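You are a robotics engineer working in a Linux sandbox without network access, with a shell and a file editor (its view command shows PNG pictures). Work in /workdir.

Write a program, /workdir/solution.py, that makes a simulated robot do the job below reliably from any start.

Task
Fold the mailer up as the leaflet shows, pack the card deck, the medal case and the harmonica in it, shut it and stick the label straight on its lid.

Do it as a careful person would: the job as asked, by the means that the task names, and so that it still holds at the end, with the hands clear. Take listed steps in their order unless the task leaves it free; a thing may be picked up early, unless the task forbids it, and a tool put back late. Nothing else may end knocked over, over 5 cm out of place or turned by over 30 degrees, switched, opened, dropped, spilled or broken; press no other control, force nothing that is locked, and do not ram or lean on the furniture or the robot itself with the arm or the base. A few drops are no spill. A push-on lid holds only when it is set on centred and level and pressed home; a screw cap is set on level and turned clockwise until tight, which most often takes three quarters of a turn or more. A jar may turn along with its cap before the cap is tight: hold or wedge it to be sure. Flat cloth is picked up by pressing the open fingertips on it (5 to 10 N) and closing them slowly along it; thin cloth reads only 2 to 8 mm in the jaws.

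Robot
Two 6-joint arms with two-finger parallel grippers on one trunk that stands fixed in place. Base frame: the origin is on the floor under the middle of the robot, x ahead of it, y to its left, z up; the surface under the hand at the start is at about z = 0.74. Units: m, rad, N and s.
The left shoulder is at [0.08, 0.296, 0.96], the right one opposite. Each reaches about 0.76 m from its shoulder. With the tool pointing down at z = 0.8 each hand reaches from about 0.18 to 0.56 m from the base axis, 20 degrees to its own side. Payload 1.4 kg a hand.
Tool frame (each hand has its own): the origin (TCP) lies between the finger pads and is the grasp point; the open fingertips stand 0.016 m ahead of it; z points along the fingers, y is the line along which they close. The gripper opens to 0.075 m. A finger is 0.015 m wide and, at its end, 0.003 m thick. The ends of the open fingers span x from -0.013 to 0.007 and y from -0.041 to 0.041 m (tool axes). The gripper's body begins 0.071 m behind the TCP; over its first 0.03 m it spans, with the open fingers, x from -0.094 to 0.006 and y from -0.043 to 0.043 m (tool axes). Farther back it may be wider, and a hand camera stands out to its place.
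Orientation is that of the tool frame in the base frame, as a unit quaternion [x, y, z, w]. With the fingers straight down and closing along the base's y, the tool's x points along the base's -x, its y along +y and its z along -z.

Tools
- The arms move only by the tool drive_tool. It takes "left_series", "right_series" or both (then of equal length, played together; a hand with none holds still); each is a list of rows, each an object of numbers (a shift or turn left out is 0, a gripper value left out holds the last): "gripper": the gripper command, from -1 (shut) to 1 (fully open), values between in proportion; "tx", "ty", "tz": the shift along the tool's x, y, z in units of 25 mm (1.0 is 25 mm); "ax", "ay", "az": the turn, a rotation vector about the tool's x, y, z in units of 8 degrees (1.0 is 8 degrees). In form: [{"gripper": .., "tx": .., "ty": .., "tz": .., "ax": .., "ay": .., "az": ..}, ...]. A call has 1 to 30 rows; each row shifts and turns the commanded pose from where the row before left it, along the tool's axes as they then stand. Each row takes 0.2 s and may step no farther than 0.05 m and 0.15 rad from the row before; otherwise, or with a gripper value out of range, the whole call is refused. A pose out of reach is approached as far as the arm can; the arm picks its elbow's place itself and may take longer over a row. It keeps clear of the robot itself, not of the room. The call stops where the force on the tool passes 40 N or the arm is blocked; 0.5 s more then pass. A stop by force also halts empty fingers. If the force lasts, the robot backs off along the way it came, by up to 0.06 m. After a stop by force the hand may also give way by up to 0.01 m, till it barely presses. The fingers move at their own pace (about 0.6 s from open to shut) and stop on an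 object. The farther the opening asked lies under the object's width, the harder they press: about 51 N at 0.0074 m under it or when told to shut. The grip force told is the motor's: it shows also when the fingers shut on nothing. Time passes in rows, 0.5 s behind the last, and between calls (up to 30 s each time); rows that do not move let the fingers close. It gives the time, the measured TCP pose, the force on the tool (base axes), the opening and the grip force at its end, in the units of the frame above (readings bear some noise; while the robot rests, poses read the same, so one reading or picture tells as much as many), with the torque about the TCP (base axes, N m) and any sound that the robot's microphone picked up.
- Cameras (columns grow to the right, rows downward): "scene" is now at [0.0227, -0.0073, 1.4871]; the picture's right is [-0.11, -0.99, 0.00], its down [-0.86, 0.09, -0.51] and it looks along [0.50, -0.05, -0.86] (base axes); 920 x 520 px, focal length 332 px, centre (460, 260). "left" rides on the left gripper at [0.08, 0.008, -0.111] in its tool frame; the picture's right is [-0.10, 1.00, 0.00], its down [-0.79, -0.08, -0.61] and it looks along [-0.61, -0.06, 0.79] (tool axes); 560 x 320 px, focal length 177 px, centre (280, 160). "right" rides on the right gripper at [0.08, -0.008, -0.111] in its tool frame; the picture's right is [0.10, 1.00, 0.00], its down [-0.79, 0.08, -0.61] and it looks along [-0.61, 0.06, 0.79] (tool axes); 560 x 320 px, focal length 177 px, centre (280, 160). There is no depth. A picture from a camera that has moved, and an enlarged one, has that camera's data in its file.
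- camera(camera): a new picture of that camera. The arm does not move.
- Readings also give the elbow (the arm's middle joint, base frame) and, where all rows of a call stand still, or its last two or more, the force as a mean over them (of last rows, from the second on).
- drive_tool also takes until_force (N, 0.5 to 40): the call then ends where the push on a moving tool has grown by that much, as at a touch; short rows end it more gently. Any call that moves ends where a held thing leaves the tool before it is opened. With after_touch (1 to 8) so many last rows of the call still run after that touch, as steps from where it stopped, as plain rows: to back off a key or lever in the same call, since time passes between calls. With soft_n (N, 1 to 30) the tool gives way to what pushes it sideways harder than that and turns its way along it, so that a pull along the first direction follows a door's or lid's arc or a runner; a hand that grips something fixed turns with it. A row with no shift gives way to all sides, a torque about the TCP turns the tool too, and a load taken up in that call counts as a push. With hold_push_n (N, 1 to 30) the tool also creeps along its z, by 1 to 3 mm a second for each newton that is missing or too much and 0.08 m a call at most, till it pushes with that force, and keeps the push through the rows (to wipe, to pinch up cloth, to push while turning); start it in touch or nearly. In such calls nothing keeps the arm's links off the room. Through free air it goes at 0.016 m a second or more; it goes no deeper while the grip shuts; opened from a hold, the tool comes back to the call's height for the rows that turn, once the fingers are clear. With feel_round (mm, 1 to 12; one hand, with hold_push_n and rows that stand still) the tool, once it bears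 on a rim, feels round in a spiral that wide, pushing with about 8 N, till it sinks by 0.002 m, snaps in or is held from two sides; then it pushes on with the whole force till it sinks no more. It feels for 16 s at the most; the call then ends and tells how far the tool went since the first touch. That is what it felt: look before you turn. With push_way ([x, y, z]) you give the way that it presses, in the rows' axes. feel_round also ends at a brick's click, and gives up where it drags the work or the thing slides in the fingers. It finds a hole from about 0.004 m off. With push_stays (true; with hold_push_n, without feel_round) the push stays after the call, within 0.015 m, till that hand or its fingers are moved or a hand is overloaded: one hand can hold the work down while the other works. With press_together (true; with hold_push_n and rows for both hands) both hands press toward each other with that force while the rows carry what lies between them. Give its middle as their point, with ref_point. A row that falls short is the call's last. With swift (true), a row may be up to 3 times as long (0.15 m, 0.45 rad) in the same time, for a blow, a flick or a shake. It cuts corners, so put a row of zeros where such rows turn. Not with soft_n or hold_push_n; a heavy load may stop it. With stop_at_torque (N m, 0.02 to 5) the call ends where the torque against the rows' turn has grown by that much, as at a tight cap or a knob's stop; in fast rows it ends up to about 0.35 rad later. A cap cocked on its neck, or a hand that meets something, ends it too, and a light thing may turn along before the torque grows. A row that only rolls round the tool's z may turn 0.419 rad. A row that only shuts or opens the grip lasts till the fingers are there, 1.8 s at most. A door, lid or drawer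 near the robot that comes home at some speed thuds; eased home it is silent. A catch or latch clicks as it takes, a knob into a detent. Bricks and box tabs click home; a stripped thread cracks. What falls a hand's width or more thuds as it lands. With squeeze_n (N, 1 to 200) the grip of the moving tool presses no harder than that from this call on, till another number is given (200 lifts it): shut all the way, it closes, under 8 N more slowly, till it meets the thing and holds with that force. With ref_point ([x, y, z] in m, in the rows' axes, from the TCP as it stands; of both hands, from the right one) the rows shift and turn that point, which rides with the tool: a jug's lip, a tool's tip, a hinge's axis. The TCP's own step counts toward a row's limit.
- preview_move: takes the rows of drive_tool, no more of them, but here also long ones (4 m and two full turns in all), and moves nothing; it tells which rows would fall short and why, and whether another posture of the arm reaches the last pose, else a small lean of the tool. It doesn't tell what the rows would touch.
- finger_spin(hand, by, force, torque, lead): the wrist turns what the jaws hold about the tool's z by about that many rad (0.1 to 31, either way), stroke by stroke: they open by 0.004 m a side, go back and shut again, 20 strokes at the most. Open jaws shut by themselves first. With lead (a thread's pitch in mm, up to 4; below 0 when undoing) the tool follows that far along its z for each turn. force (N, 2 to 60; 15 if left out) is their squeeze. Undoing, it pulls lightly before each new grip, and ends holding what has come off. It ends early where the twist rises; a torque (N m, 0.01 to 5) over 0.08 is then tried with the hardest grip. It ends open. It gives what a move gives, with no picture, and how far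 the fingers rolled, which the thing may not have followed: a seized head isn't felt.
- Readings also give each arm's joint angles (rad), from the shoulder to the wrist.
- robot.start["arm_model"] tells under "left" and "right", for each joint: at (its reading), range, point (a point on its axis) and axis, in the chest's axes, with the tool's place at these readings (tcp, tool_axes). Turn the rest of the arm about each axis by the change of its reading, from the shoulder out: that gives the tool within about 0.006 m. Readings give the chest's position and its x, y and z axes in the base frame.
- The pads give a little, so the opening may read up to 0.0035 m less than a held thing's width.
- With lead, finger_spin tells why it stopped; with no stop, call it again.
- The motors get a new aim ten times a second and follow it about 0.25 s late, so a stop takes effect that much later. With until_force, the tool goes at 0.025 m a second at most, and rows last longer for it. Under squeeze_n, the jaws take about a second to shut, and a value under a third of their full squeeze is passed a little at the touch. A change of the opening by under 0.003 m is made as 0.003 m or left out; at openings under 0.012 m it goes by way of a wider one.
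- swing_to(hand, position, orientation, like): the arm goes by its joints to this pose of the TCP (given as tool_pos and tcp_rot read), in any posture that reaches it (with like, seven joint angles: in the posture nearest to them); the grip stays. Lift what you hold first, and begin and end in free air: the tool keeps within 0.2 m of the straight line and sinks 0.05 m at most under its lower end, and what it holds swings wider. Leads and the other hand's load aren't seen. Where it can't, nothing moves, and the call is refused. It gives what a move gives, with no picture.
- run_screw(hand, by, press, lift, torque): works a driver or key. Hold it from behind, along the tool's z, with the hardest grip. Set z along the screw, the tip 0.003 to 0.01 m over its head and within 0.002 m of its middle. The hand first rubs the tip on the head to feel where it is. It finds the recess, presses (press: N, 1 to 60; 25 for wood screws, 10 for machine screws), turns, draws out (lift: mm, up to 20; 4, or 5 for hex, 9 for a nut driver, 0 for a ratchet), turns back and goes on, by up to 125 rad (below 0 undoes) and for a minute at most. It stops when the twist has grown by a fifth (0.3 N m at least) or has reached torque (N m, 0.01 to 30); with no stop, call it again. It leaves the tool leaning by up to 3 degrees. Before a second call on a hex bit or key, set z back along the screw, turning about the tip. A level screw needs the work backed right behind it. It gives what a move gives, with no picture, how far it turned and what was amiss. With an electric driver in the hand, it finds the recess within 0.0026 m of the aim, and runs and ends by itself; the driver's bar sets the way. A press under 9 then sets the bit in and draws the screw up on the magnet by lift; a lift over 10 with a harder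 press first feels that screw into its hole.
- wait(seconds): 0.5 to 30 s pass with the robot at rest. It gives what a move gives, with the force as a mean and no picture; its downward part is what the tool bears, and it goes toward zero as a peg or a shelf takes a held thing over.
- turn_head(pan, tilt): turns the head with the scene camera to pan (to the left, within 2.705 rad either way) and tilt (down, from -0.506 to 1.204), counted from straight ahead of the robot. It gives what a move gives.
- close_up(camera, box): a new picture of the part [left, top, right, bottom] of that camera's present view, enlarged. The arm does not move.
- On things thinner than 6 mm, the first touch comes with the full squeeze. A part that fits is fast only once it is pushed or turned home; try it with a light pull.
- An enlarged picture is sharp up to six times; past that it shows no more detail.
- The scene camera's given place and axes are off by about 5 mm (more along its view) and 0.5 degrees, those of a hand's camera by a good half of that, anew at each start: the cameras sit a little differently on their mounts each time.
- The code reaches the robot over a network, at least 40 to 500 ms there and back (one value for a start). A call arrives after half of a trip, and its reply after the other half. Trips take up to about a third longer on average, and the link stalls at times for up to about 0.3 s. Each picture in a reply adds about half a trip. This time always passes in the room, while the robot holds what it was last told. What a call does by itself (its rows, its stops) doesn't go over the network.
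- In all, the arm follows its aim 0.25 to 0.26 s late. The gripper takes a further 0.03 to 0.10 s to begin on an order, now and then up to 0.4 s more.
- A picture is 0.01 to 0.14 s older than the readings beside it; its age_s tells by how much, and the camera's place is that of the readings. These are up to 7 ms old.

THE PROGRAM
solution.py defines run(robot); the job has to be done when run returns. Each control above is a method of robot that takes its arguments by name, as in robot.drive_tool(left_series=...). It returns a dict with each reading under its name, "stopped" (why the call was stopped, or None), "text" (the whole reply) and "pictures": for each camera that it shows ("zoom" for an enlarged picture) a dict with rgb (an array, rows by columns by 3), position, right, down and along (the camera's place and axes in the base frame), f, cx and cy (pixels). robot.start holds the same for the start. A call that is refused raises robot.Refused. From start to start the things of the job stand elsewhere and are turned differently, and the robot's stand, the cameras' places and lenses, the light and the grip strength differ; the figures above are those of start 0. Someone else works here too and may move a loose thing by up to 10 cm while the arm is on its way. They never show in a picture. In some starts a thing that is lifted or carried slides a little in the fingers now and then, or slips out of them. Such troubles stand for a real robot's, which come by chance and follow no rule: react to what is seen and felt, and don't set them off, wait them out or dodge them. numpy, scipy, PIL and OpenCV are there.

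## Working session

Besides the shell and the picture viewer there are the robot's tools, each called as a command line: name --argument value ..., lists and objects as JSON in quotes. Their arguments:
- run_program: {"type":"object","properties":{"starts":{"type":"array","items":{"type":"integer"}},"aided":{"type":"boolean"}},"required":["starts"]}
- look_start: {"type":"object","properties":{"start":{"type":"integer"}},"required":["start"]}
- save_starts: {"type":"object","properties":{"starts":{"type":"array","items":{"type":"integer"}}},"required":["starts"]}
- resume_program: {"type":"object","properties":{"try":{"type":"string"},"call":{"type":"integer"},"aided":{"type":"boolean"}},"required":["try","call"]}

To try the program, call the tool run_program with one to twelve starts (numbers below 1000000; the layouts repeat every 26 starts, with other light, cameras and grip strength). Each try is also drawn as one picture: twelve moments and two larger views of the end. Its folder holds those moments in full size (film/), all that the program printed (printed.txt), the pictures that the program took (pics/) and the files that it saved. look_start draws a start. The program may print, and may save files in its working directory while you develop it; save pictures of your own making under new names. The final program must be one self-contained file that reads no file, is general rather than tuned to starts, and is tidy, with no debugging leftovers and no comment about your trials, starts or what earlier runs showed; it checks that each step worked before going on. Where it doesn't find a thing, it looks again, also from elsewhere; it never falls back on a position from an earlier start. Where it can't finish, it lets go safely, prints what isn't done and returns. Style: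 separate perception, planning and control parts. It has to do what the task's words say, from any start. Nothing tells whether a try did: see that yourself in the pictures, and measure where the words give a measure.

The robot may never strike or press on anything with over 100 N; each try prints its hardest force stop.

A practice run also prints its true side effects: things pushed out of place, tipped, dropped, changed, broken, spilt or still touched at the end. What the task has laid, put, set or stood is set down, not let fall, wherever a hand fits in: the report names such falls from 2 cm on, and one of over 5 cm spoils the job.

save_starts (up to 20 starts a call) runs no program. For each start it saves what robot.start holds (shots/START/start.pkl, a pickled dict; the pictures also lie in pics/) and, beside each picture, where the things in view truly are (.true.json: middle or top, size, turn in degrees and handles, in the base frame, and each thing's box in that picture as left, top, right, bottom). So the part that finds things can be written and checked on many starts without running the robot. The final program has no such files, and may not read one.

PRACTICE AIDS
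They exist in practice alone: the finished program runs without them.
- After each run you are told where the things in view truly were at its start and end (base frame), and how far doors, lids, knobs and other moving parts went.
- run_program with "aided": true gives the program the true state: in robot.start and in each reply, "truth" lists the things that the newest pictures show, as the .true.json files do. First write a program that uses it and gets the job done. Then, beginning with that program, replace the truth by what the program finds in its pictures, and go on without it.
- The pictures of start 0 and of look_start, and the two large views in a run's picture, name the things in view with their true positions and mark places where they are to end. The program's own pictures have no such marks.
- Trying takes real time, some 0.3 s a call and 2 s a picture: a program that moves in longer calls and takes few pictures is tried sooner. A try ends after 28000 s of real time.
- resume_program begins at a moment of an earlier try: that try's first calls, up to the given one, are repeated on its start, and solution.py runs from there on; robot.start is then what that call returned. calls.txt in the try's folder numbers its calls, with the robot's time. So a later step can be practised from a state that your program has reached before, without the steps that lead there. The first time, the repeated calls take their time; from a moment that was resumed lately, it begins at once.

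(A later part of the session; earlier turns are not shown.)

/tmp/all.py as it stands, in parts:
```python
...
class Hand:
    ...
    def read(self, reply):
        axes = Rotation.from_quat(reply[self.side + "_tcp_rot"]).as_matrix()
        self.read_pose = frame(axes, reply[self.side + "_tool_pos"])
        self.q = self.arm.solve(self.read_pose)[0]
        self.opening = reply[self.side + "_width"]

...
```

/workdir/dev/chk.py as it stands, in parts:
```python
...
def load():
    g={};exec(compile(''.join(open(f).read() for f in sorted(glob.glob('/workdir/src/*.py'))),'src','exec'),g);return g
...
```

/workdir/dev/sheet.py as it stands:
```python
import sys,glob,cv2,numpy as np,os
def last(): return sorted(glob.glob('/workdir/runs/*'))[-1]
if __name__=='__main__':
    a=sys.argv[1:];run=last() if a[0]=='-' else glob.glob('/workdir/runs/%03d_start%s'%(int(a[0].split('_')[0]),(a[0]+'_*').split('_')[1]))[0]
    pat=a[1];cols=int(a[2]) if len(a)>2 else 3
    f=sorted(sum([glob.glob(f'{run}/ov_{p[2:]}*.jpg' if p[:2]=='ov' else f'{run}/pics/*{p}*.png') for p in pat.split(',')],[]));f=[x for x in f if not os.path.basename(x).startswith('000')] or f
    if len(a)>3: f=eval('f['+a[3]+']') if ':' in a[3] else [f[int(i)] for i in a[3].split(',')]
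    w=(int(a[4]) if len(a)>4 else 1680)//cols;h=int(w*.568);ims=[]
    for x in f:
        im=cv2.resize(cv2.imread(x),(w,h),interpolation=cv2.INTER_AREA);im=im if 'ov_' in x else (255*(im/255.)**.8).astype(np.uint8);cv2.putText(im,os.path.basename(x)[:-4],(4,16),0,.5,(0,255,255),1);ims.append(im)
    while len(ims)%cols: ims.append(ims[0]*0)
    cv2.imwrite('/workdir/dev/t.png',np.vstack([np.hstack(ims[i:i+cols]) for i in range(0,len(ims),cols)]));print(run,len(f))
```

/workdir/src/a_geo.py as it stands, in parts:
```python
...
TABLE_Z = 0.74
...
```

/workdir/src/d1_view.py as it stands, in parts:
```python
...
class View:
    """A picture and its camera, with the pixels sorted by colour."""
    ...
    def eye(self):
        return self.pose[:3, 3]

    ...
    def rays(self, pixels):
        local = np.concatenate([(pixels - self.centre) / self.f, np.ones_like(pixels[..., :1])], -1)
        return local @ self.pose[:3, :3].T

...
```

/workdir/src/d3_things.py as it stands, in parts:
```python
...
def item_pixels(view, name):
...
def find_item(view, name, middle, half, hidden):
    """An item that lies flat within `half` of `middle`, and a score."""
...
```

View /workdir/dev/t.png

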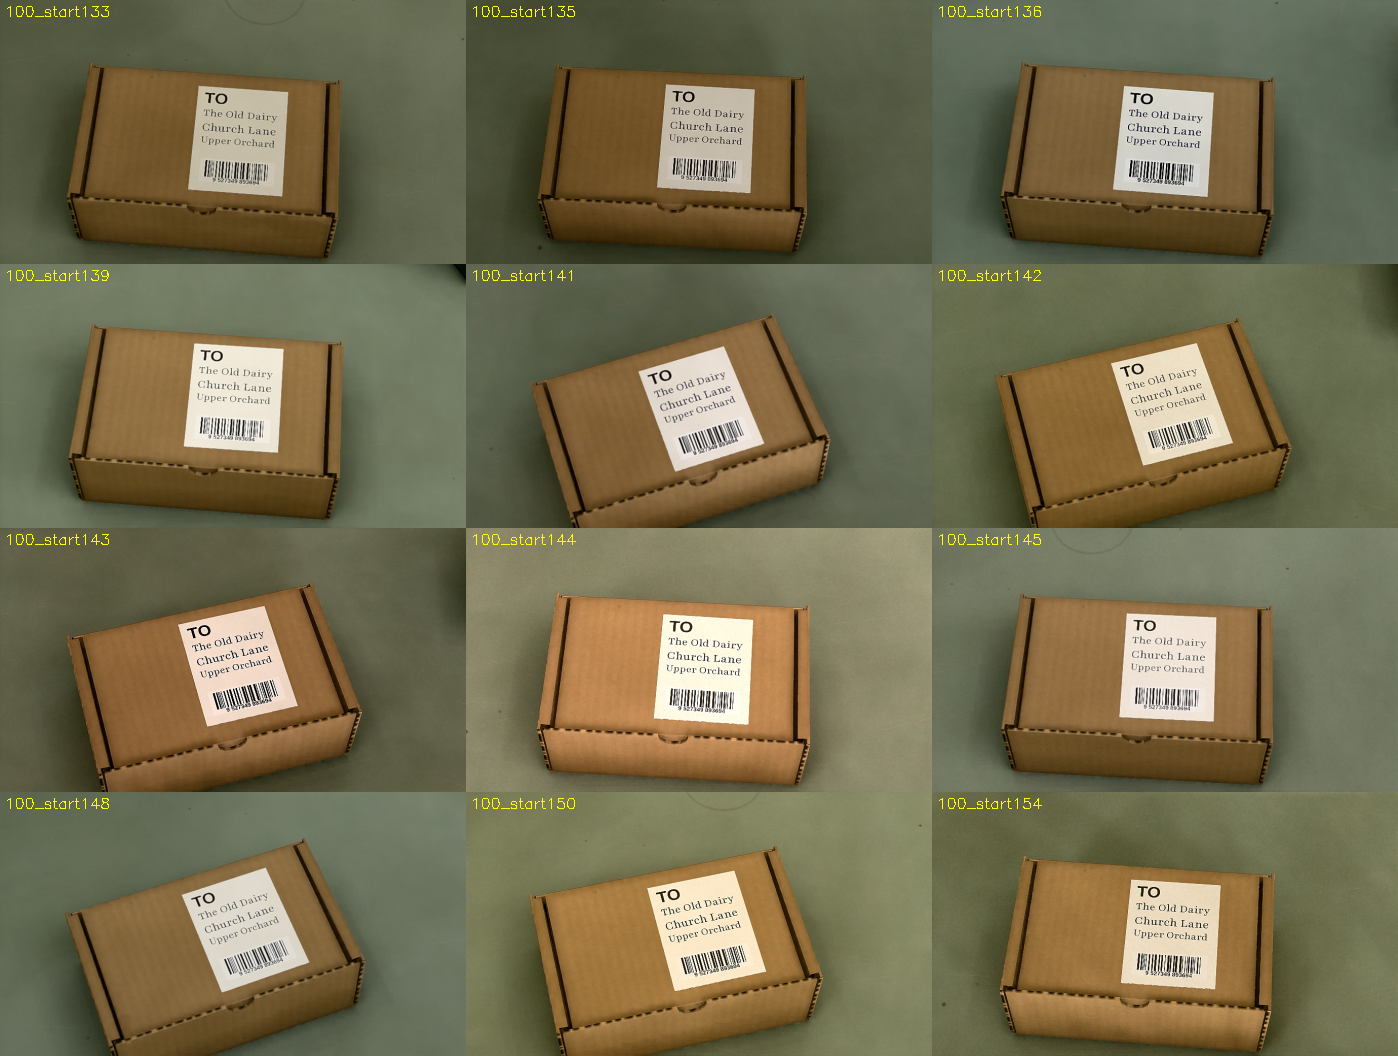

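```bash
cd /workdir; grep -n "== 8\|== 9\|== 10" runs/099_start119/log.txt; awk '/== 8 /,/== 10 /' runs/099_start119/log.txt | cut -c1-200 | head -90; ls runs/100_start145/pics/*zoom.png | tail -18 | xargs -n1 basename | tr '\n' ' '
```

```text
201:== 8 pack the items
250:== 9 shut the lid
289:== 10 stick the label on
== 8 pack the items
   340 let_go r at(90 -60 97) miss(1 0 -1) F(0 -0 1) w44
   341 let_go r at(124 -61 135) miss(-0 -0 -2) F(-0 0 0) w44
   342 let_go l at(-91 -36 165) miss(0 -0 -0) F(-0 -0 -0) w51
   343 let_go l at(-83 -69 202) miss(-1 1 1) F(-0 0 1) w51
  LOOK 346 0.421 0.001 -90.4 e+5,+2,-0.4 w0.01 FW=90 BW=87 LLW=4(-1) LWT=86(95) RFE=86(90) RWT=85(94)
   349 pinch l at(-55 -60 60) miss(0 0 1) F(0 0 -0) w3
   350 slide_box l at(-60 -56 60) miss(2 3 1) F(1 1 -1) w3
   351 let_go l at(-57 -66 60) miss(0 1 0) F(-0 0 0) w29
   352 let_go l at(-90 -65 99) miss(-1 -1 -2) F(0 0 0) w29
  LOOK 353 0.418 -0.000 -94.9 e+7,+3,+0.1 w0.03 TF=4(0) LBE=84(90) LWT=87(95) LIW=89(85)
  plan_transfer  card deck left m12 to (0.43 -0.00)
  plan_transfer  card deck left m12 to (0.43 -0.00)
  find_item  card deck (0.29 0.42) 116 s0.83
   358 pick_up l at(-414 -164 11) miss(1 1 1) F(0 -0 0) w75
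   359 grip l at(-413 -165 10) miss(0 2 2) F(0 -0 0) w56
   360 set_down l at(-414 -166 39) miss(1 1 1) F(1 0 3) w56
   363 set_down l at(-2 6 22) miss(2 4 3) F(0 1 -0) w56
   364 set_down l at(-1 7 14) miss(1 3 1) F(0 0 -3) w56
   365 set_down l at(-2 9 113) miss(2 1 1) F(-0 -1 1) w68
  move_item 353 card deck 
   366 let_go l at(-2 8 112) miss(1 1 1) F(-0 -1 1) w75
   367 let_go l at(-3 -21 152) miss(2 1 2) F(-0 -1 2) w75
  LOOK 369 0.418 -0.000 -94.7 e+7,+3,+0.3 w0.02 LID=1 LWT=88(95) RFE=86(90) RWT=86(94)
  plan_transfer  medal case left m14 to (0.43 -0.00)
  plan_transfer  medal case left m14 to (0.43 -0.00)
  find_item  medal case (0.53 0.36) 6 s0.81
   373 pick_up l at(-369 86 12) miss(2 -0 -0) F(-0 1 -2) w75
   374 grip l at(-368 85 11) miss(0 1 1) F(0 -0 -0) w50
   375 set_down l at(-368 81 36) miss(-0 4 4) F(0 -2 4) w50
   379 set_down l at(-2 6 39) miss(2 4 3) F(0 1 -1) w50
   380 set_down l at(-1 7 29) miss(1 3 2) F(-0 -0 -1) w50
   381 set_down l at(-1 9 114) miss(1 1 1) F(-0 -1 2) w62
  move_item 369 medal case 
   382 let_go l at(-0 9 113) miss(-0 0 1) F(-0 -0 0) w75
   383 let_go l at(-2 -21 151) miss(1 1 2) F(-0 -1 2) w75
  LOOK 385 0.417 -0.001 -94.7 e+6,+2,+0.3 w0.02 LID=1 LWT=88(95) RFE=86(90) RWT=86(94)
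  plan_transfer  harmonica right m10 to (0.43 -0.00)
  plan_transfer  harmonica right m10 to (0.43 -0.00)
  find_item  harmonica (0.25 -0.35) 91 s0.89
   389 pick_up r at(363 -143 8) miss(-0 1 1) F(0 -0 0) w75
   390 grip r at(363 -144 6) miss(-0 2 2) F(0 -0 1) w27
   391 set_down r at(364 -143 36) miss(-1 -1 1) F(0 -0 2) w27
   395 set_down r at(1 8 57) miss(-1 1 2) F(-0 0 -1) w27
   396 set_down r at(-0 7 46) miss(0 3 3) F(0 0 -2) w27
   397 set_down r at(1 10 113) miss(-1 -0 2) F(-0 -1 2) w39
  move_item 385 harmonica 
  LOOK 399 0.418 -0.000 -94.7 e+7,+3,+0.3 w0.02 LID=1 LWT=88(95) RFE=86(90) RWT=86(94)
CHECKPOINT 9 399 pics 89 t 1030 cpu 63
== 9 shut the lid
   404 pinch l at(-131 62 146) miss(-1 -0 0) F(0 -0 0) w2
   404 pinch r at(132 59 144) miss(0 1 2) F(-0 -0 -0) w2
   405 bend_wings l at(-131 62 145) miss(-1 0 1) F(0 -0 -3) w2
   405 bend_wings r at(133 59 143) miss(-2 1 3) F(-1 0 -4) w2
   407 bend_wings l at(-117 28 145) miss(0 1 2) F(-0 -0 -3) w2
   409 bend_wings r at(118 28 144) miss(-1 1 3) F(1 -1 -2) w2
   410 let_go l at(-118 27 144) miss(1 1 1) F(1 1 -1) w24
   410 let_go r at(117 28 144) miss(0 -0 -1) F(-0 1 -1) w24
   411 let_go l at(-146 -2 174) miss(1 -0 0) F(-0 -1 0) w24
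   411 let_go r at(144 -4 173) miss(0 1 0) F(1 -1 1) w24
  LOOK 414 0.421 -0.001 -94.4 e+7,+2,+0.6 w0.02 LID=1 LLW=50(48) LWT=88(94) LIW=90(85) RFE=86(90) RLW=49(49) RWT=86(94)
   417 pinch l at(-57 -60 60) miss(2 1 0) F(1 0 -1) w3
   418 bend_tuck l at(-57 -61 58) miss(2 2 2) F(0 -0 -10) w3
   421 pinch r at(55 58 233) miss(0 1 2) F(-1 0 -1) w2
   422 bend_tuck r at(56 73 175) miss(-1 0 2) F(0 -1 -2) w2
   424 bend_tuck r at(56 35 210) miss(-1 -1 4) F(2 -5 1) w2
   425 let_go r at(56 37 208) miss(-0 -2 2) F(1 -1 1) w24
   426 let_go r at(84 2 232) miss(1 -1 0) F(1 -2 1) w24
   427 let_go l at(-58 -62 58) miss(2 1 1) F(-0 -0 0) w29
   428 let_go l at(-91 -63 96) miss(0 2 -0) F(-1 -0 2) w29
  LOOK 430 0.420 -0.001 -94.2 e+7,+2,-0.2 w0.01 LID=-8(-9) TF=66(65) LBE=84(90) LWT=88(94) LIW=90(85)
   436 lower_lid l at(-68 -11 170) miss(2 -2 -0) F(2 -0 -2) w51
   436 lower_lid r at(67 -11 168) miss(-1 -2 2) F(-2 -1 -2) w52
   437 lower_lid l at(-68 -58 105) miss(2 1 3) F(3 0 -1) w40
   437 lower_lid r at(69 -58 104) miss(-3 1 5) F(-3 0 -1) w41
   439 lower_lid l at(-111 -29 178) miss(0 -0 0) F(-0 -0 0) w49
   439 lower_lid r at(111 -30 178) miss(-0 1 0) F(1 -1 -0) w50
  LOOK 442 0.425 -0.001 -94.5 e+7,+2,+0.5 w0.04 LID=40 TF=70(66) LLW=89(88) LWT=88(94) LIW=90(86) RFE=84(90) RLW=87(88) RWT=85(94)
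   445 hold_corner l at(-99 -51 70) miss(3 1 5) F(1 -0 -9) w0
   449 tuck_in r at(10 -23 90) miss(-10 1 11) F(-0 -1 -3) w70
   450 tuck_in l at(-137 -50 94) miss(1 0 2) F(0 0 0) w0
   451 press_lid r at(10 -25 69) miss(-10 -0 3) F(-2 0 -9) w70
   453 release r at(33 -26 102) miss(-1 0 1) F(0 -1 2) w70
   454 let_go r at(33 -26 101) miss(-0 0 0) F(-0 0 -0) w75
   455 let_go r at(60 -25 143) miss(-1 -1 1) F(0 -1 2) w75
   456 draw_out r at(86 -27 185) miss(-0 1 1) F(1 -1 3) w75
  LOOK 459 0.426 -0.002 -94.0 e+7,+2,-0.0 w0.03 LID=90 TF=86 LWT=88(94) RFE=84(90) RWT=85(94)
CHECKPOINT 10 459 pics 98 t 1206 cpu 71
== 10 stick the label on
383_zoom.png 394_zoom.png 405_zoom.png 412_zoom.png 429_zoom.png 445_zoom.png 461_zoom.png 475_zoom.png 493_zoom.png 504_zoom.png 524_zoom.png 525_zoom.png 531_zoom.png 545_zoom.png 546_zoom.png 547_zoom.png 558_zoom.png 559_zoom.png 
```

```bash
cd /workdir; python3 dev/sheet.py 100_145 zoom 3 -16:-7 1398; cat src/e3_lid.py | head -50; grep -n "^ITEMS" -A2 src/*.py
```

```text
/workdir/runs/100_start145 9


# ======================================================================
# Planning: strokes that shut the lid
# ======================================================================
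# The wings and the tuck are bent beforehand, but not much: their spring is what holds the lid in the box.

PAD = np.array([-0.002, 0.0, 0.009])
WINGS = [side + " lid wing" for side in SIDES]


def bite(mailer, panel, point, way, flip, down):
    """The jaws hold a panel at a point of the flat blank, where the fingers point along `way` (degrees)."""
    T, along = mailer.frames()[panel], turned(EZ, way) @ EX
    return Waypoint(T[:3, :3] @ aimed(along, flip * np.cross(EZ, along)), place(T, [*point, 0]), PAD, 0, -down * EZ)


def wing_crank(mailer, side):
    wing, sign = side + " lid wing", SIGN[side]
    return [bite(mailer.folded({wing: angle}), wing, (sign * 0.132, 0.205), 90 + sign * 125, sign, 3)
            for angle in np.linspace(mailer.angles[wing], 105, 12)]


def tuck_crank(mailer):
    """The right hand bends the tuck over; the lid goes back meanwhile, which keeps the hand in reach."""
    shapes = np.linspace((mailer.angles["tuck flap"], mailer.angles["lid"]), (114, -30), 16)
    return [bite(mailer.folded({"tuck flap": tuck, "lid": lid}), "tuck flap", (0.055, 0.294), 235, 1, 2) for tuck, lid in shapes]


def lid_carry(mailer, side):
    """One finger bears on the tuck, which steadies the box; the other shoves a wing in; so they take the lid down.

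    Rows: progress, angles of the lid, the tuck and the wing, lever on the wing, press on the tuck."""
    wing, sign, inward = side + " lid wing", SIGN[side], mailer.way(-SIGN[side], 0, 0)
    lid, tuck, spread = (mailer.angles[name] for name in ("lid", "tuck flap", wing))
    rows = [(0, lid, tuck - 12, spread - 10, 0.045, 0), (10, lid, tuck + 14, spread - 5, 0.045, 2.4),
            (50, lid + 5, 82, 102, 0.047, 2.4), (80, 30, 78, 102, 0.044, 1.6), (100, 50, 76, 102, 0.038, 1.4),
            (120, 66, 74, 102, 0.026, 1.4)]
    path = []
    for _, down, bent, shoved, lever, press in ramp(rows, 10.5):
        frames = mailer.folded({"lid": down, "tuck flap": bent, wing: shoved}).frames()
        high = place(frames["tuck flap"], [sign * 0.066, 0.265, -CARD / 2])
        span = high - place(frames[wing], [sign * (0.0868 + lever), 0.229 - 0.42 * lever, -CARD / 2])
        across, opening = unit(span), min(np.linalg.norm(span), WIDE_OPEN)
        along = mailer.way(-sign, 0.25, -0.5)
        along = unit(along - across * (across @ along))
        axes = aimed(along, sign * np.cross(across, along))
        force = inward * np.interp(shoved, [55, 102], [0, 1.6]) - press * EZ
        path.append(Waypoint(axes, high, fingertip(axes, across, opening), opening, force))
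    return path
src/c_mailer.py:177:ITEMS = {"card deck": (0.088, 0.056, 0.017), "medal case": (0.08, 0.05, 0.017), "harmonica": (0.102, 0.027, 0.017)}
src/c_mailer.py-178-LABEL = (0.07, 0.09)
src/c_mailer.py-179-LABEL_Z = TABLE_Z + 0.075
```

View /workdir/dev/t.png

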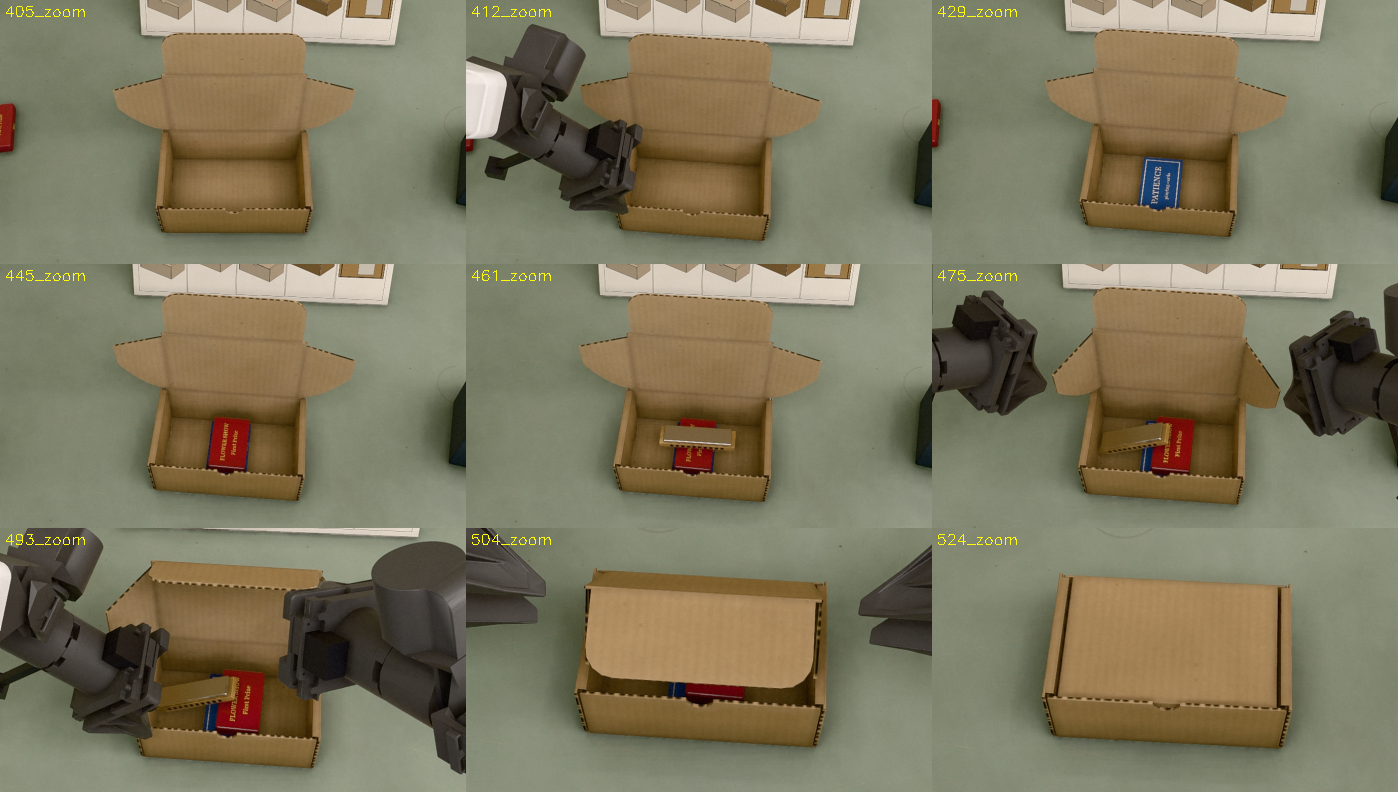

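```bash
cd /workdir; for s in 135 139 143 150; do echo == $s; grep -n -i "left the tool\|stop" runs/100_start$s/calls.txt | head -3; ls runs/100_start$s/pics/*.png | xargs -n1 basename | sed 's/.png//' | tr '\n' ' ' | fold -w 220; echo; done
```

```text
== 135
000_left 000_right 000_scene 005_scene 006_zoom 009_left 011_left 014_left 016_left 020_left 023_left 025_left 028_left 030_left 033_scene 034_zoom 037_right 039_right 042_right 044_right 047_right 049_right 052_right 05
4_right 057_right 059_scene 060_zoom 061_scene 062_zoom 063_zoom 064_zoom 065_zoom 069_scene 070_zoom 074_scene 075_zoom 080_left 094_scene 095_zoom 111_scene 112_zoom 126_scene 127_zoom 141_zoom 142_left 150_zoom 151_le
ft 168_zoom 169_right 179_zoom 180_left 196_zoom 197_right 211_zoom 212_left 218_zoom 229_zoom 236_zoom 244_zoom 245_right 252_zoom 253_right 263_zoom 264_right 271_zoom 272_right 279_zoom 280_right 289_zoom 290_right 30
5_zoom 306_right 315_zoom 322_zoom 329_zoom 330_left 337_zoom 338_left 345_zoom 346_left 354_zoom 355_left 364_zoom 365_left 375_zoom 376_left 386_zoom 393_zoom 396_left 408_left 419_scene 420_zoom 421_zoom 422_zoom 423_
zoom 424_scene 425_zoom 429_left 441_zoom 444_left 457_zoom 460_right 463_scene 464_zoom 467_scene 468_zoom 471_scene 472_zoom 476_right 483_right 486_scene 487_zoom 490_scene 491_zoom 494_scene 497_scene 500_scene 501_l
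eft 502_right 506_right 517_zoom 531_zoom 532_left 533_right 548_zoom 549_right 560_zoom 561_left 562_right 580_zoom 581_zoom 584_right 587_zoom 601_zoom 602_zoom 603_zoom 613_zoom 614_zoom 
== 139
000_left 000_right 000_scene 005_scene 006_zoom 008_left 011_left 013_left 016_left 018_left 021_left 023_left 026_left 028_left 031_scene 032_zoom 034_right 037_right 039_right 042_right 044_right 047_right 050_right 05
2_right 055_right 059_scene 060_zoom 061_scene 062_zoom 063_zoom 064_zoom 065_zoom 070_left 074_left 087_left 102_scene 103_zoom 104_scene 105_zoom 106_zoom 107_zoom 108_zoom 113_left 128_right 141_scene 142_zoom 156_sce
ne 157_zoom 171_scene 172_zoom 185_scene 186_zoom 199_zoom 200_left 216_zoom 217_right 227_zoom 228_left 244_zoom 245_right 259_zoom 260_left 266_zoom 275_zoom 281_zoom 289_zoom 290_right 297_zoom 298_right 307_zoom 308_
right 316_zoom 317_right 326_zoom 327_right 341_zoom 342_right 351_zoom 358_zoom 365_zoom 366_left 373_zoom 374_left 381_zoom 382_left 390_zoom 391_left 399_zoom 400_left 411_zoom 412_left 421_zoom 429_zoom 432_left 444_
zoom 447_left 461_zoom 464_right 475_zoom 488_zoom 489_left 490_right 506_zoom 507_right 517_zoom 518_left 519_right 536_zoom 537_zoom 541_right 544_zoom 555_zoom 556_zoom 557_zoom 568_zoom 569_zoom 
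== 143
000_left 000_right 000_scene 005_scene 006_zoom 008_left 011_left 013_left 016_left 018_left 021_left 023_left 026_left 028_left 031_scene 032_zoom 034_right 037_right 039_right 042_right 044_right 047_right 049_right 05
1_right 054_right 058_scene 059_zoom 060_scene 061_zoom 062_zoom 063_zoom 064_zoom 065_scene 066_zoom 083_scene 084_zoom 099_scene 100_zoom 116_scene 117_zoom 131_scene 132_zoom 146_zoom 147_left 155_zoom 156_left 172_zo
om 173_right 184_zoom 185_left 200_zoom 201_right 215_zoom 216_left 220_zoom 231_zoom 238_zoom 245_zoom 246_right 253_zoom 254_right 263_zoom 265_right 272_zoom 273_right 280_zoom 281_right 290_zoom 291_right 305_zoom 30
6_right 315_zoom 322_zoom 329_zoom 330_left 337_zoom 338_left 345_zoom 346_left 354_zoom 355_left 363_zoom 364_left 375_zoom 376_left 386_zoom 393_zoom 396_left 407_left 420_zoom 423_left 436_scene 437_zoom 438_zoom 439_
zoom 440_zoom 441_scene 442_zoom 446_left 458_zoom 461_right 475_zoom 489_zoom 490_left 491_right 506_zoom 507_right 518_zoom 519_left 520_right 538_zoom 539_zoom 551_zoom 554_right 558_zoom 569_zoom 570_zoom 571_zoom 58
2_zoom 583_zoom 
== 150
000_left 000_right 000_scene 005_scene 006_zoom 008_left 011_left 014_left 016_left 019_left 023_left 025_left 028_left 030_left 033_scene 034_zoom 036_right 039_right 041_right 044_right 046_right 049_right 051_right 05
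4_right 056_right 060_scene 061_zoom 062_scene 063_zoom 064_zoom 065_zoom 066_zoom 071_left 085_scene 086_zoom 101_scene 102_zoom 117_scene 118_zoom 132_zoom 133_left 141_zoom 142_left 150_zoom 151_left 159_zoom 160_left
 177_zoom 178_right 188_zoom 189_left 204_zoom 205_right 219_zoom 220_left 226_zoom 235_zoom 242_zoom 249_zoom 250_right 257_zoom 258_right 267_zoom 268_right 276_zoom 277_right 284_zoom 285_right 294_zoom 295_right 310_
zoom 311_right 320_zoom 326_zoom 334_zoom 335_left 342_zoom 343_left 350_zoom 351_left 358_zoom 359_left 368_zoom 369_left 380_zoom 381_left 390_zoom 397_zoom 407_scene 408_zoom 415_scene 416_zoom 420_left 438_scene 439_
zoom 443_left 454_scene 455_zoom 456_zoom 457_zoom 458_zoom 459_scene 460_zoom 464_left 476_zoom 479_left 492_zoom 495_right 506_zoom 520_zoom 521_left 522_right 538_zoom 539_right 549_zoom 550_left 551_right 569_zoom 57
0_zoom 583_zoom 586_right 589_scene 590_zoom 593_right 595_scene 596_zoom 599_right 602_zoom 613_zoom 614_zoom 615_zoom 626_zoom 627_zoom 
```

```bash
cd /workdir; cat > dev/pick.py <<'E'
import sys,cv2,numpy as np
ims=[]
for a in sys.argv[2:]:
    s,n=a.split(':');im=cv2.resize(cv2.imread(f'/workdir/runs/{sys.argv[1]}_start{s}/pics/{n}.png'),(466,264),interpolation=cv2.INTER_AREA)
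    im=(255*(im/255.)**.8).astype(np.uint8);cv2.putText(im,a,(4,16),0,.5,(0,255,255),1);ims.append(im)
while len(ims)%3: ims.append(ims[0]*0)
cv2.imwrite('/workdir/dev/t.png',np.vstack([np.hstack(ims[i:i+3]) for i in range(0,len(ims),3)]))
E
python3 dev/pick.py 100 135:408_left 135:419_scene 135:457_zoom 135:460_right 135:463_scene 135:476_right 135:483_right 135:486_scene 135:494_scene 135:502_right 135:506_right 135:517_zoom 143:436_scene 150:454_scene 139:102_scene
```

```text
(no output)
```

View /workdir/dev/t.png

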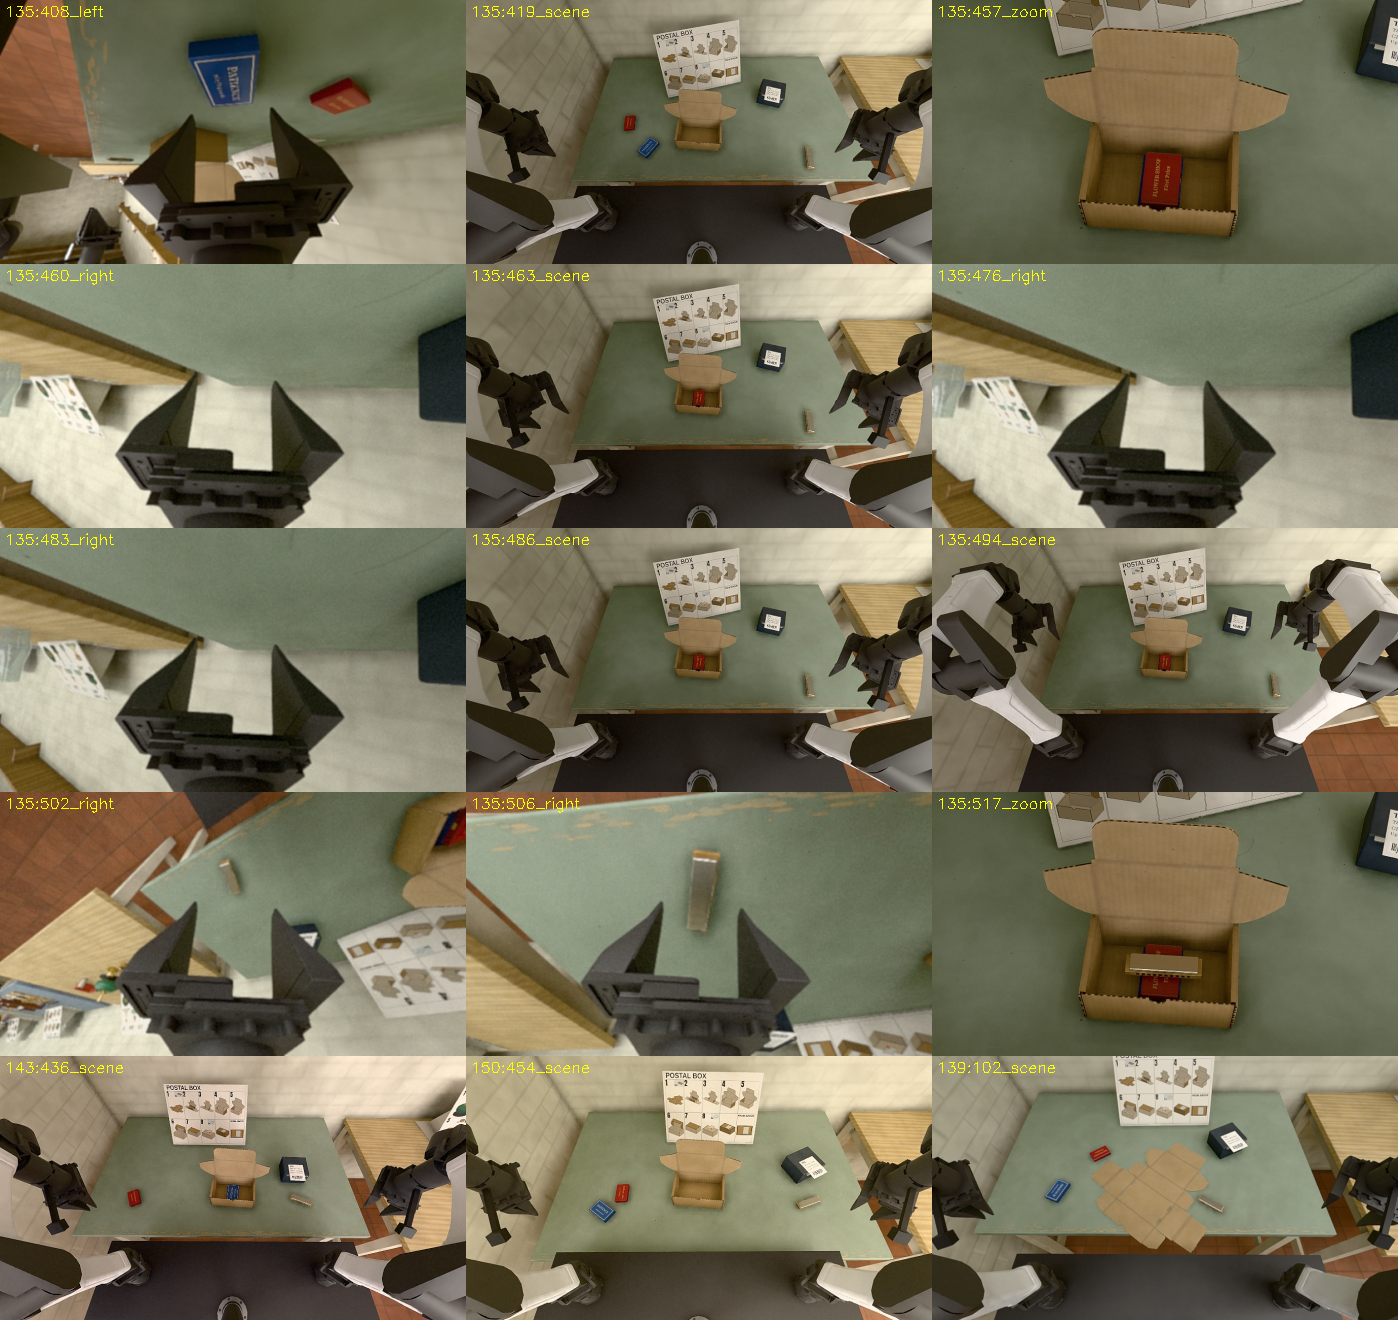

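```bash
cd /workdir; cat src/d1_view.py src/d5_eyes.py; cat runs/100_start135/pics/463_scene.json; ls dev; ls shots | wc -l
```

```text
# ======================================================================
# Perception: pictures
# ======================================================================

class View:
    """A picture and its camera, with the pixels sorted by colour."""

    def __init__(self, picture, correction=np.eye(4), tint=None):
        axes = Rotation.from_matrix(np.transpose([picture[name] for name in ("right", "down", "along")])).as_matrix()
        self.stated = frame(axes, picture["position"])
        self.pose = correction @ self.stated
        self.f, self.centre = picture["f"], np.array([picture["cx"], picture["cy"]]) - 0.5
        self.size = np.array(picture["rgb"].shape[1::-1])
        logs = np.log(cv2.GaussianBlur(picture["rgb"].astype(np.float32), (0, 0), 0.8) + 6)
        self.light = logs[..., 1]
        chroma = logs[..., ::2] - logs[..., 1:2]
        self.tint = self.table_tint(chroma) if tint is None else tint
        self.red, self.blue = np.moveaxis(chroma - self.tint.astype(np.float32), -1, 0)
        self.cardness = np.clip((self.red - 0.04) / 0.2, 0, 1)
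        self.table = (np.abs(self.red) < 0.06) & (self.blue < 0.1) & (self.blue > -0.6)
        brownish = (self.red > 0.17) & (self.red < 0.4 - 0.15 * self.blue) & (self.blue < -0.07)
        ground = self.light[(self.table & (self.blue < 0.05)) | brownish]
        self.ground_light = np.median(ground if len(ground) else self.light)
        # Card gets more yellow in the shade; the grey hands do not.
        self.card = brownish & (self.ground_light - self.light < 0.42 - 1.25 * self.blue)

    @property
    def eye(self):
        return self.pose[:3, 3]

    def table_tint(self, chroma):
        """The table's colour: of the two common hues where the table must be, the card's is the redder."""
        spots = np.stack(np.meshgrid(np.arange(0.3, 0.7, 0.008), np.arange(-0.55, 0.55, 0.008), TABLE_Z), -1)
        values, light = (self.sample(image, spots.reshape(-1, 3), np.nan) for image in (chroma, self.light))
        values = values[(values.sum(1) < -0.1) & (light > np.nanpercentile(np.r_[light, 0], 80) - 0.6)]
        if len(values) < 50:
            return np.zeros(2)
        support = np.sum(np.all(np.abs(values[::5, None] - values) < [0.02, 0.05], axis=-1), axis=1)
        least_red = values[::5][support > support.max() / 5, 0].min()
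        return np.median(values[values[:, 0] < least_red + 0.1], axis=0)

    def pixels(self, points):
        local = (points - self.eye) @ self.pose[:3, :3]
        return self.centre + self.f * local[..., :2] / np.maximum(local[..., 2:], 1e-4)

    def rays(self, pixels):
        local = np.concatenate([(pixels - self.centre) / self.f, np.ones_like(pixels[..., :1])], -1)
        return local @ self.pose[:3, :3].T

    def sample(self, image, points, outside=0):
        """The image's values where the points show in it."""
        pixels = np.clip(self.pixels(points), -9, 9999).astype(np.float32).reshape(-1, 2)
        grid = np.resize(pixels, (len(pixels) // 512 + 1, 512, 2))
        values = cv2.remap(image.astype(np.float32, copy=False), grid, None, cv2.INTER_LINEAR,
                           borderValue=(outside,) * 4)
        return values.reshape(-1, *image.shape[2:])[:len(pixels)].reshape(points.shape[:-1] + image.shape[2:])

    def scale(self, point):
        """Pixels to a metre at a point's distance."""
        return self.f / np.linalg.norm(point - self.eye)

    def known(self, width):
        """Pixels that show card or table and are at least `width` pixels away from anything else."""
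        plain = cv2.morphologyEx((self.card | self.table).astype(np.uint8), cv2.MORPH_CLOSE, disc(width))
        return cv2.erode(plain, disc(width)).astype(np.float32)


def disc(radius):
    return cv2.getStructuringElement(cv2.MORPH_ELLIPSE, (2 * round(radius) + 1,) * 2)


def peaks(profiles, offsets):
    """Where each profile peaks, near peaks being preferred, and how high."""
    index = np.clip(np.argmax(profiles * (1 - 0.5 * (offsets / offsets[-1]) ** 2), axis=1), 1, len(offsets) - 2)
    before, top, after = (profiles[np.arange(len(index)), index + k] for k in (-1, 0, 1))
    shift = np.clip((before - after) / np.minimum(2 * (before - 2 * top + after), -1e-9), -1, 1)
    return offsets[index] + shift * (offsets[1] - offsets[0]), np.where((top >= before) & (top >= after), top, 0)


def robust_step(rates, misses, weights, softness, pull, spread):
    """Least-squares change of some numbers that minds outliers little; the prior wants the change `pull`."""
    change = np.zeros(len(spread))
    for _ in range(4):
        trust = weights / (1 + ((misses - rates @ change) / softness) ** 2)
        information = rates.T * trust @ rates + np.diag(spread ** -2.0)
        change = np.linalg.solve(information, rates.T @ (trust * misses) + pull / spread ** 2)
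    return change, information


# ======================================================================
# Perception: the cameras
# ======================================================================

class Eyes:
    """Takes pictures, and keeps what is known about the cameras."""

    def __init__(self, robot, hands):
        self.robot, self.hands = robot, hands
        first = {name: View(picture) for name, picture in robot.start["pictures"].items()}
        self.tints = {name: view.tint for name, view in first.items()}
        self.mounts = {side: inverse(hands[side].read_pose) @ first[side].stated for side in SIDES}
        self.scene = first["scene"]
        self.scene_correction = np.eye(4)

    def overview(self):
        picture = self.robot.camera(camera="scene")["pictures"]["scene"]
        self.scene = View(picture, self.scene_correction, self.tints["scene"])
        return self.scene

    def close_up(self, points, border):
        """An enlarged view from the head that holds the points and a border (m) around them."""
        size, pixels = self.scene.size, self.scene.pixels(np.reshape(points, (-1, 3)))
        extent = np.ptp(pixels, axis=0) + 2 * border * self.scene.scale(np.reshape(points, (-1, 3)).mean(0))
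        extent = size * np.clip(np.max(extent / size), 1 / 7, 1)
        corner = np.clip((pixels.min(0) + pixels.max(0) - extent) / 2, 0, size - extent)
        reply = self.robot.close_up(camera="scene", box=np.r_[corner, corner + extent].astype(int).tolist())
        return View(reply["pictures"]["zoom"], self.scene_correction, self.tints["scene"])

    def from_hand(self, side):
        hand = self.hands[side]
        correction = camera_correction(hand.arm, hand.q, self.mounts[side], hand.arm.errors)
        picture = self.robot.camera(camera=side)["pictures"][side]
        return View(picture, correction, self.tints[side])
{"position": [0.0222, 0.0, 1.4863], "right": [-0.0006, -1.0, 0.0], "down": [-0.8673, 0.0006, -0.4979], "along": [0.4979, -0.0003, -0.8673], "f": 351.3, "cx": 460.0, "cy": 260.0, "age_s": 0.025}armm.py
base0.py
c12.pkl
cal.pkl
cal0.py
cal1.py
cal12.py
cal12n.py
cal2.py
cal3.py
cal4.py
cal5.py
chk.py
col.py
cp.py
ctl0.py
ctl1.py
ctl2.py
dry.py
dryfix.py
ds.pkl
ds.py
e1.py
e2.py
e3.py
ed.py
ends.py
fake.py
h.py
h2.py
kin.py
lay.py
lb1.py
lg
lib.py
locks.py
m0.png
m12.png
m18.png
m24.png
m6.png
mk
mk.sh
mock.py
obs.pkl
p1.py
pc1.py
pc2.py
pick.py
pv.pkl
pv2.pkl
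q1.py
q10.py
q2.py
q20.py
q21.py
q22.py
q23.py
q24.py
q25.py
q26.py
q27.py
q28.py
q29.py
q3.py
q30.py
q31.py
q4.py
q40.py
q41.py
q42.py
q43.py
q5.py
q6.py
q7.py
q8.py
q9.py
rec1.py
sheet.py
sph.py
t.png
t.py
t2.png
t67.py
tdk.py
tint.py
tr0.py
tr1.py
u.py
46
```

```bash
cd /workdir; python3 dev/pick.py 100 135:061_scene 135:065_zoom 135:069_scene 135:070_zoom 135:074_scene 135:075_zoom 135:464_zoom 135:468_zoom 135:472_zoom 135:487_zoom 135:491_zoom 135:497_scene; sed -n 1,75p src/c_mailer.py | grep -n "class Panel" -A32; grep -n "class Block" -A28 src/c_mailer.py
```

```text
12:class Panel:
13-    """A convex piece of the blank, in the flat blank's axes: x right, y toward the lid, z up."""
14-
15-    def __init__(self, corners, parent=None, hinge=(0, 0), outward=(1, 0)):
16-        corners = np.array(corners, float)
17-        if cv2.contourArea(corners.astype(np.float32), oriented=True) < 0:
18-            corners = corners[::-1]
19-        self.corners = np.c_[corners, np.zeros(len(corners))]
20-        self.normals = unit(np.cross(np.roll(self.corners, -1, 0) - self.corners, EZ))
21-        self.parent = parent
22-        self.hinge = np.array([*hinge, 0.0])
23-        self.outward = np.array([*outward, 0.0])
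24-        self.axis = np.cross(self.outward, EZ)
25-
26-    def outside(self, points):
27-        """How far points lie outside the outline, seen along the panel's normal."""
28-        return (points @ self.normals.T - dot(self.corners, self.normals)).max(-1)
29-
30-
31-def blank_panels():
32-    def both_ways(half):
33-        return half + [(-x, y) for x, y in half[::-1]]
34-
35-    panels = {
36-        "base": Panel(both_ways([(0.0983, -0.059), (0.0983, 0.059)]), None, (0, 0.059), (0, -1)),
37-        "front wall": Panel(both_ways([(0.095, -0.1315), (0.095, -0.059)]), "base", (0, -0.059), (0, -1)),
38-        "back wall": Panel(both_ways([(0.095, 0.059), (0.095, 0.132)]), "base", (0, 0.059), (0, 1)),
39-        "lid": Panel(both_ways([(0.0868, 0.132), (0.0868, 0.2469)]), "back wall", (0, 0.132), (0, 1)),
40-        "tuck flap": Panel(both_ways([(0.0822, 0.2469), (0.0822, 0.2935), (0.0763, 0.3076), (0.0622, 0.3135)]),
41-                           "lid", (0, 0.2469), (0, 1))}
42-    ear = [(0.095, 0.0625), (0.146, 0.0625), (0.149, 0.0655), (0.149, 0.115), (0.123, 0.128), (0.095, 0.130)]
43-    wing = [(0.0868, 0.1335), (0.105, 0.137), (0.120, 0.146), (0.136, 0.163), (0.150, 0.183), (0.150, 0.2175),
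44-            (0.0868, 0.240)]
156:class Block:
157-    """An upright box: an item, the feeder, the leaflet's stand, the robot's platform."""
158-
159-    def __init__(self, centre, yaw, size):
160-        self.centre, self.yaw, self.size = np.array(centre, float), yaw, np.array(size, float)
161-        self.pose = frame(turned(EZ, yaw), self.centre)
162-
163-    def distance(self, points):
164-        beyond = np.abs((points - self.centre) @ self.pose[:3, :3]) - self.size / 2
165-        return np.linalg.norm(np.maximum(beyond, 0), axis=-1) + np.minimum(beyond.max(-1), 0)
166-
167-    def corners(self):
168-        return place(self.pose, np.array([(x, y, z) for x in (-1, 1) for y in (-1, 1) for z in (-1, 1)]) * self.size / 2)
169-
170-
171-def feeder_blocks(label):
172-    """The feeder under a label, and the label's end that juts out from it."""
173-    return {"feeder": Block(place(label, [0, 0.038, -0.0375]), yaw_of(label), (0.12, 0.118, 0.075)),
174-            "label": Block(place(label, [0, -0.033, -0.002]), yaw_of(label), (0.07, 0.024, 0.004))}
175-
176-
177-ITEMS = {"card deck": (0.088, 0.056, 0.017), "medal case": (0.08, 0.05, 0.017), "harmonica": (0.102, 0.027, 0.017)}
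178-LABEL = (0.07, 0.09)
179-LABEL_Z = TABLE_Z + 0.075
180-PLATFORM = Block((-0.05, 0, 0.885), 0, (0.41, 0.84, 0.045))
181-TRUNK = Block((-0.03, 0, 1.1), 0, (0.18, 0.14, 0.9))
```

View /workdir/dev/t.png

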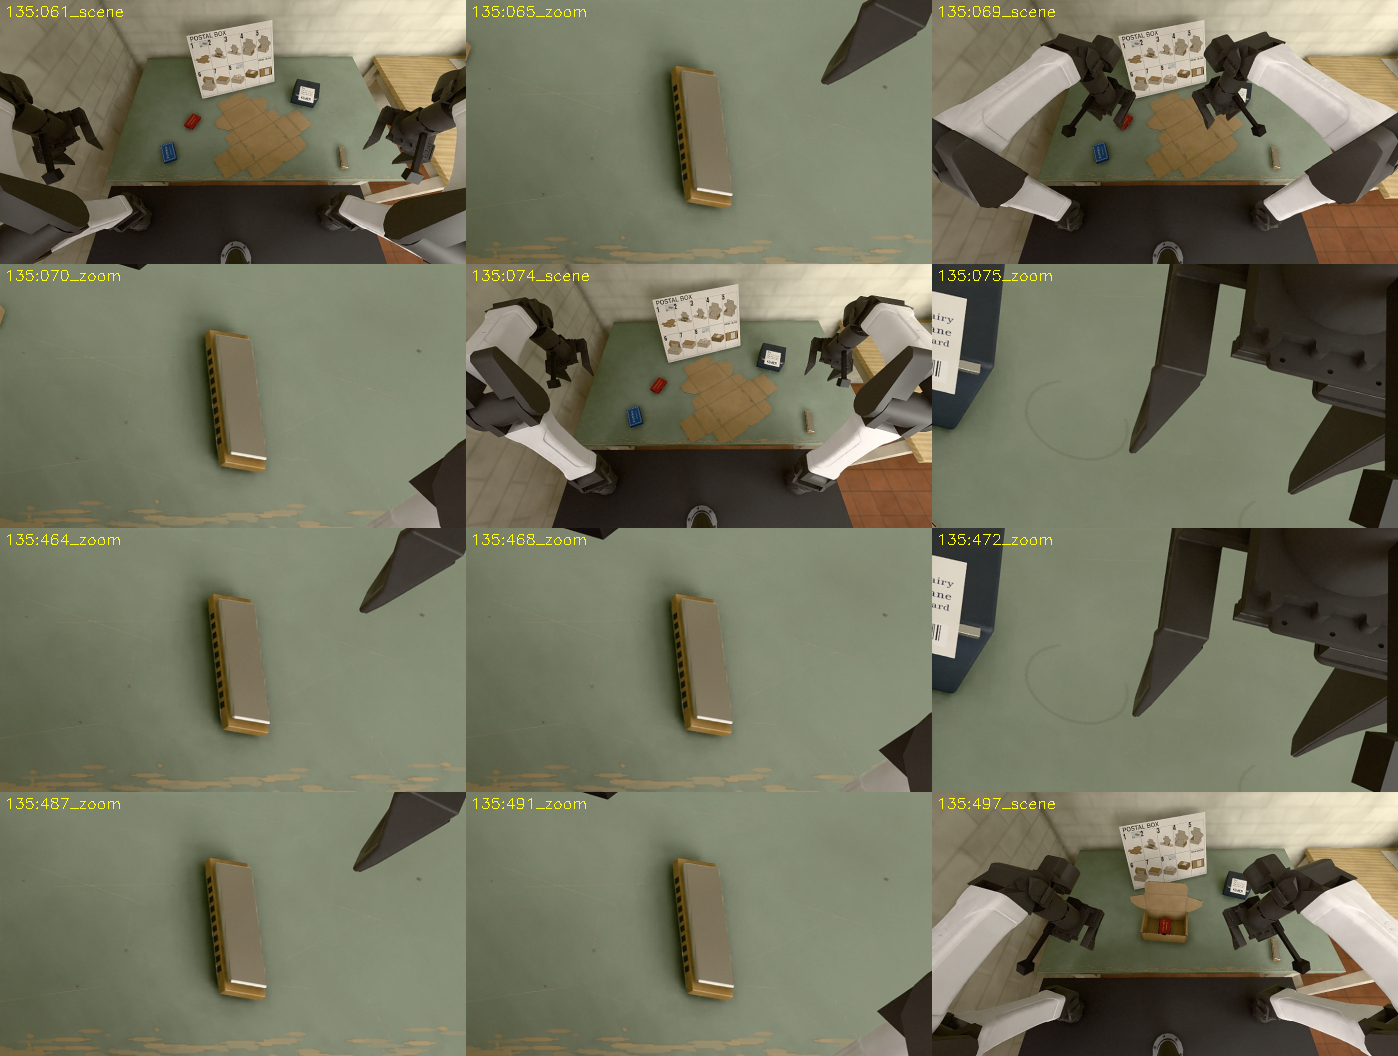

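```bash
cd /workdir; cat > dev/hm.py <<'E'
import glob,json,os,cv2,numpy as np
exec(''.join(open(f).read() for f in sorted(glob.glob('/workdir/src/*.py'))))
def pic(p):
    d=json.load(open(p[:-4]+'.json'));d['rgb']=cv2.imread(p)[...,::-1];return d
def tint_of(run,cam='scene'): return View(pic(f'{run}/pics/000_{cam}.png')).tint
def floor_pt(v,px=None,z=TABLE_Z+.008):
    r=v.rays(np.array(v.size/2 if px is None else px,float));return v.eye+r*(z-v.eye[2])/r[2]
E
cat > dev/hm1.py <<'E'
exec(open('/workdir/dev/hm.py').read())
run='/workdir/runs/100_start135';t=tint_of(run);print(t,View(pic(run+'/pics/061_scene.png')).tint)
ims=[]
for n in ('065_zoom','075_zoom'):
    p=pic(f'{run}/pics/{n}.png');v=View(p,tint=t);m=floor_pt(v)
    it,s=find_item(v,'harmonica',m,(.03,.03),np.zeros(v.light.shape,bool));print(n,it.centre,it.yaw,s,v.ground_light)
    for px in ((470,270),(200,270),(700,100),(600,100),(440,250),(420,350)): print('  ',px,np.round([v.red[px[1],px[0]],v.blue[px[1],px[0]],v.light[px[1],px[0]]-v.ground_light],2))
    mk=item_pixels(v,'harmonica')>0
    ims.append(np.hstack([cv2.resize(x,(690,390)) for x in (np.ascontiguousarray(p['rgb'][...,::-1]),np.dstack([0*mk,v.table*160,mk*255]).astype(np.uint8))]))
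cv2.imwrite('/workdir/dev/t.png',np.vstack(ims))
E
python3 dev/hm1.py
```

```text
[-0.06568554 -0.31768036] [-0.06489038 -0.29958868]
065_zoom [ 0.3165244  -0.48739226  0.7485    ] 170.0 0.44996104 4.476068
   (470, 270) [0.17 0.05 0.11]
   (200, 270) [0.01 0.08 0.15]
   (700, 100) [0.   0.1  0.35]
   (600, 100) [-0.    0.11  0.38]
   (440, 250) [0.15 0.01 0.06]
   (420, 350) [-0.04 -0.65 -1.07]
075_zoom [ 0.6539583  -0.60369779  0.7485    ] 152.0 0.5772004 3.1440482
   (470, 270) [0.17 0.18 0.68]
   (200, 270) [0.01 0.09 1.64]
   (700, 100) [0.2  0.08 0.25]
   (600, 100) [0.   0.08 1.67]
   (440, 250) [0.14 0.17 0.68]
   (420, 350) [0.14 0.19 0.76]
```

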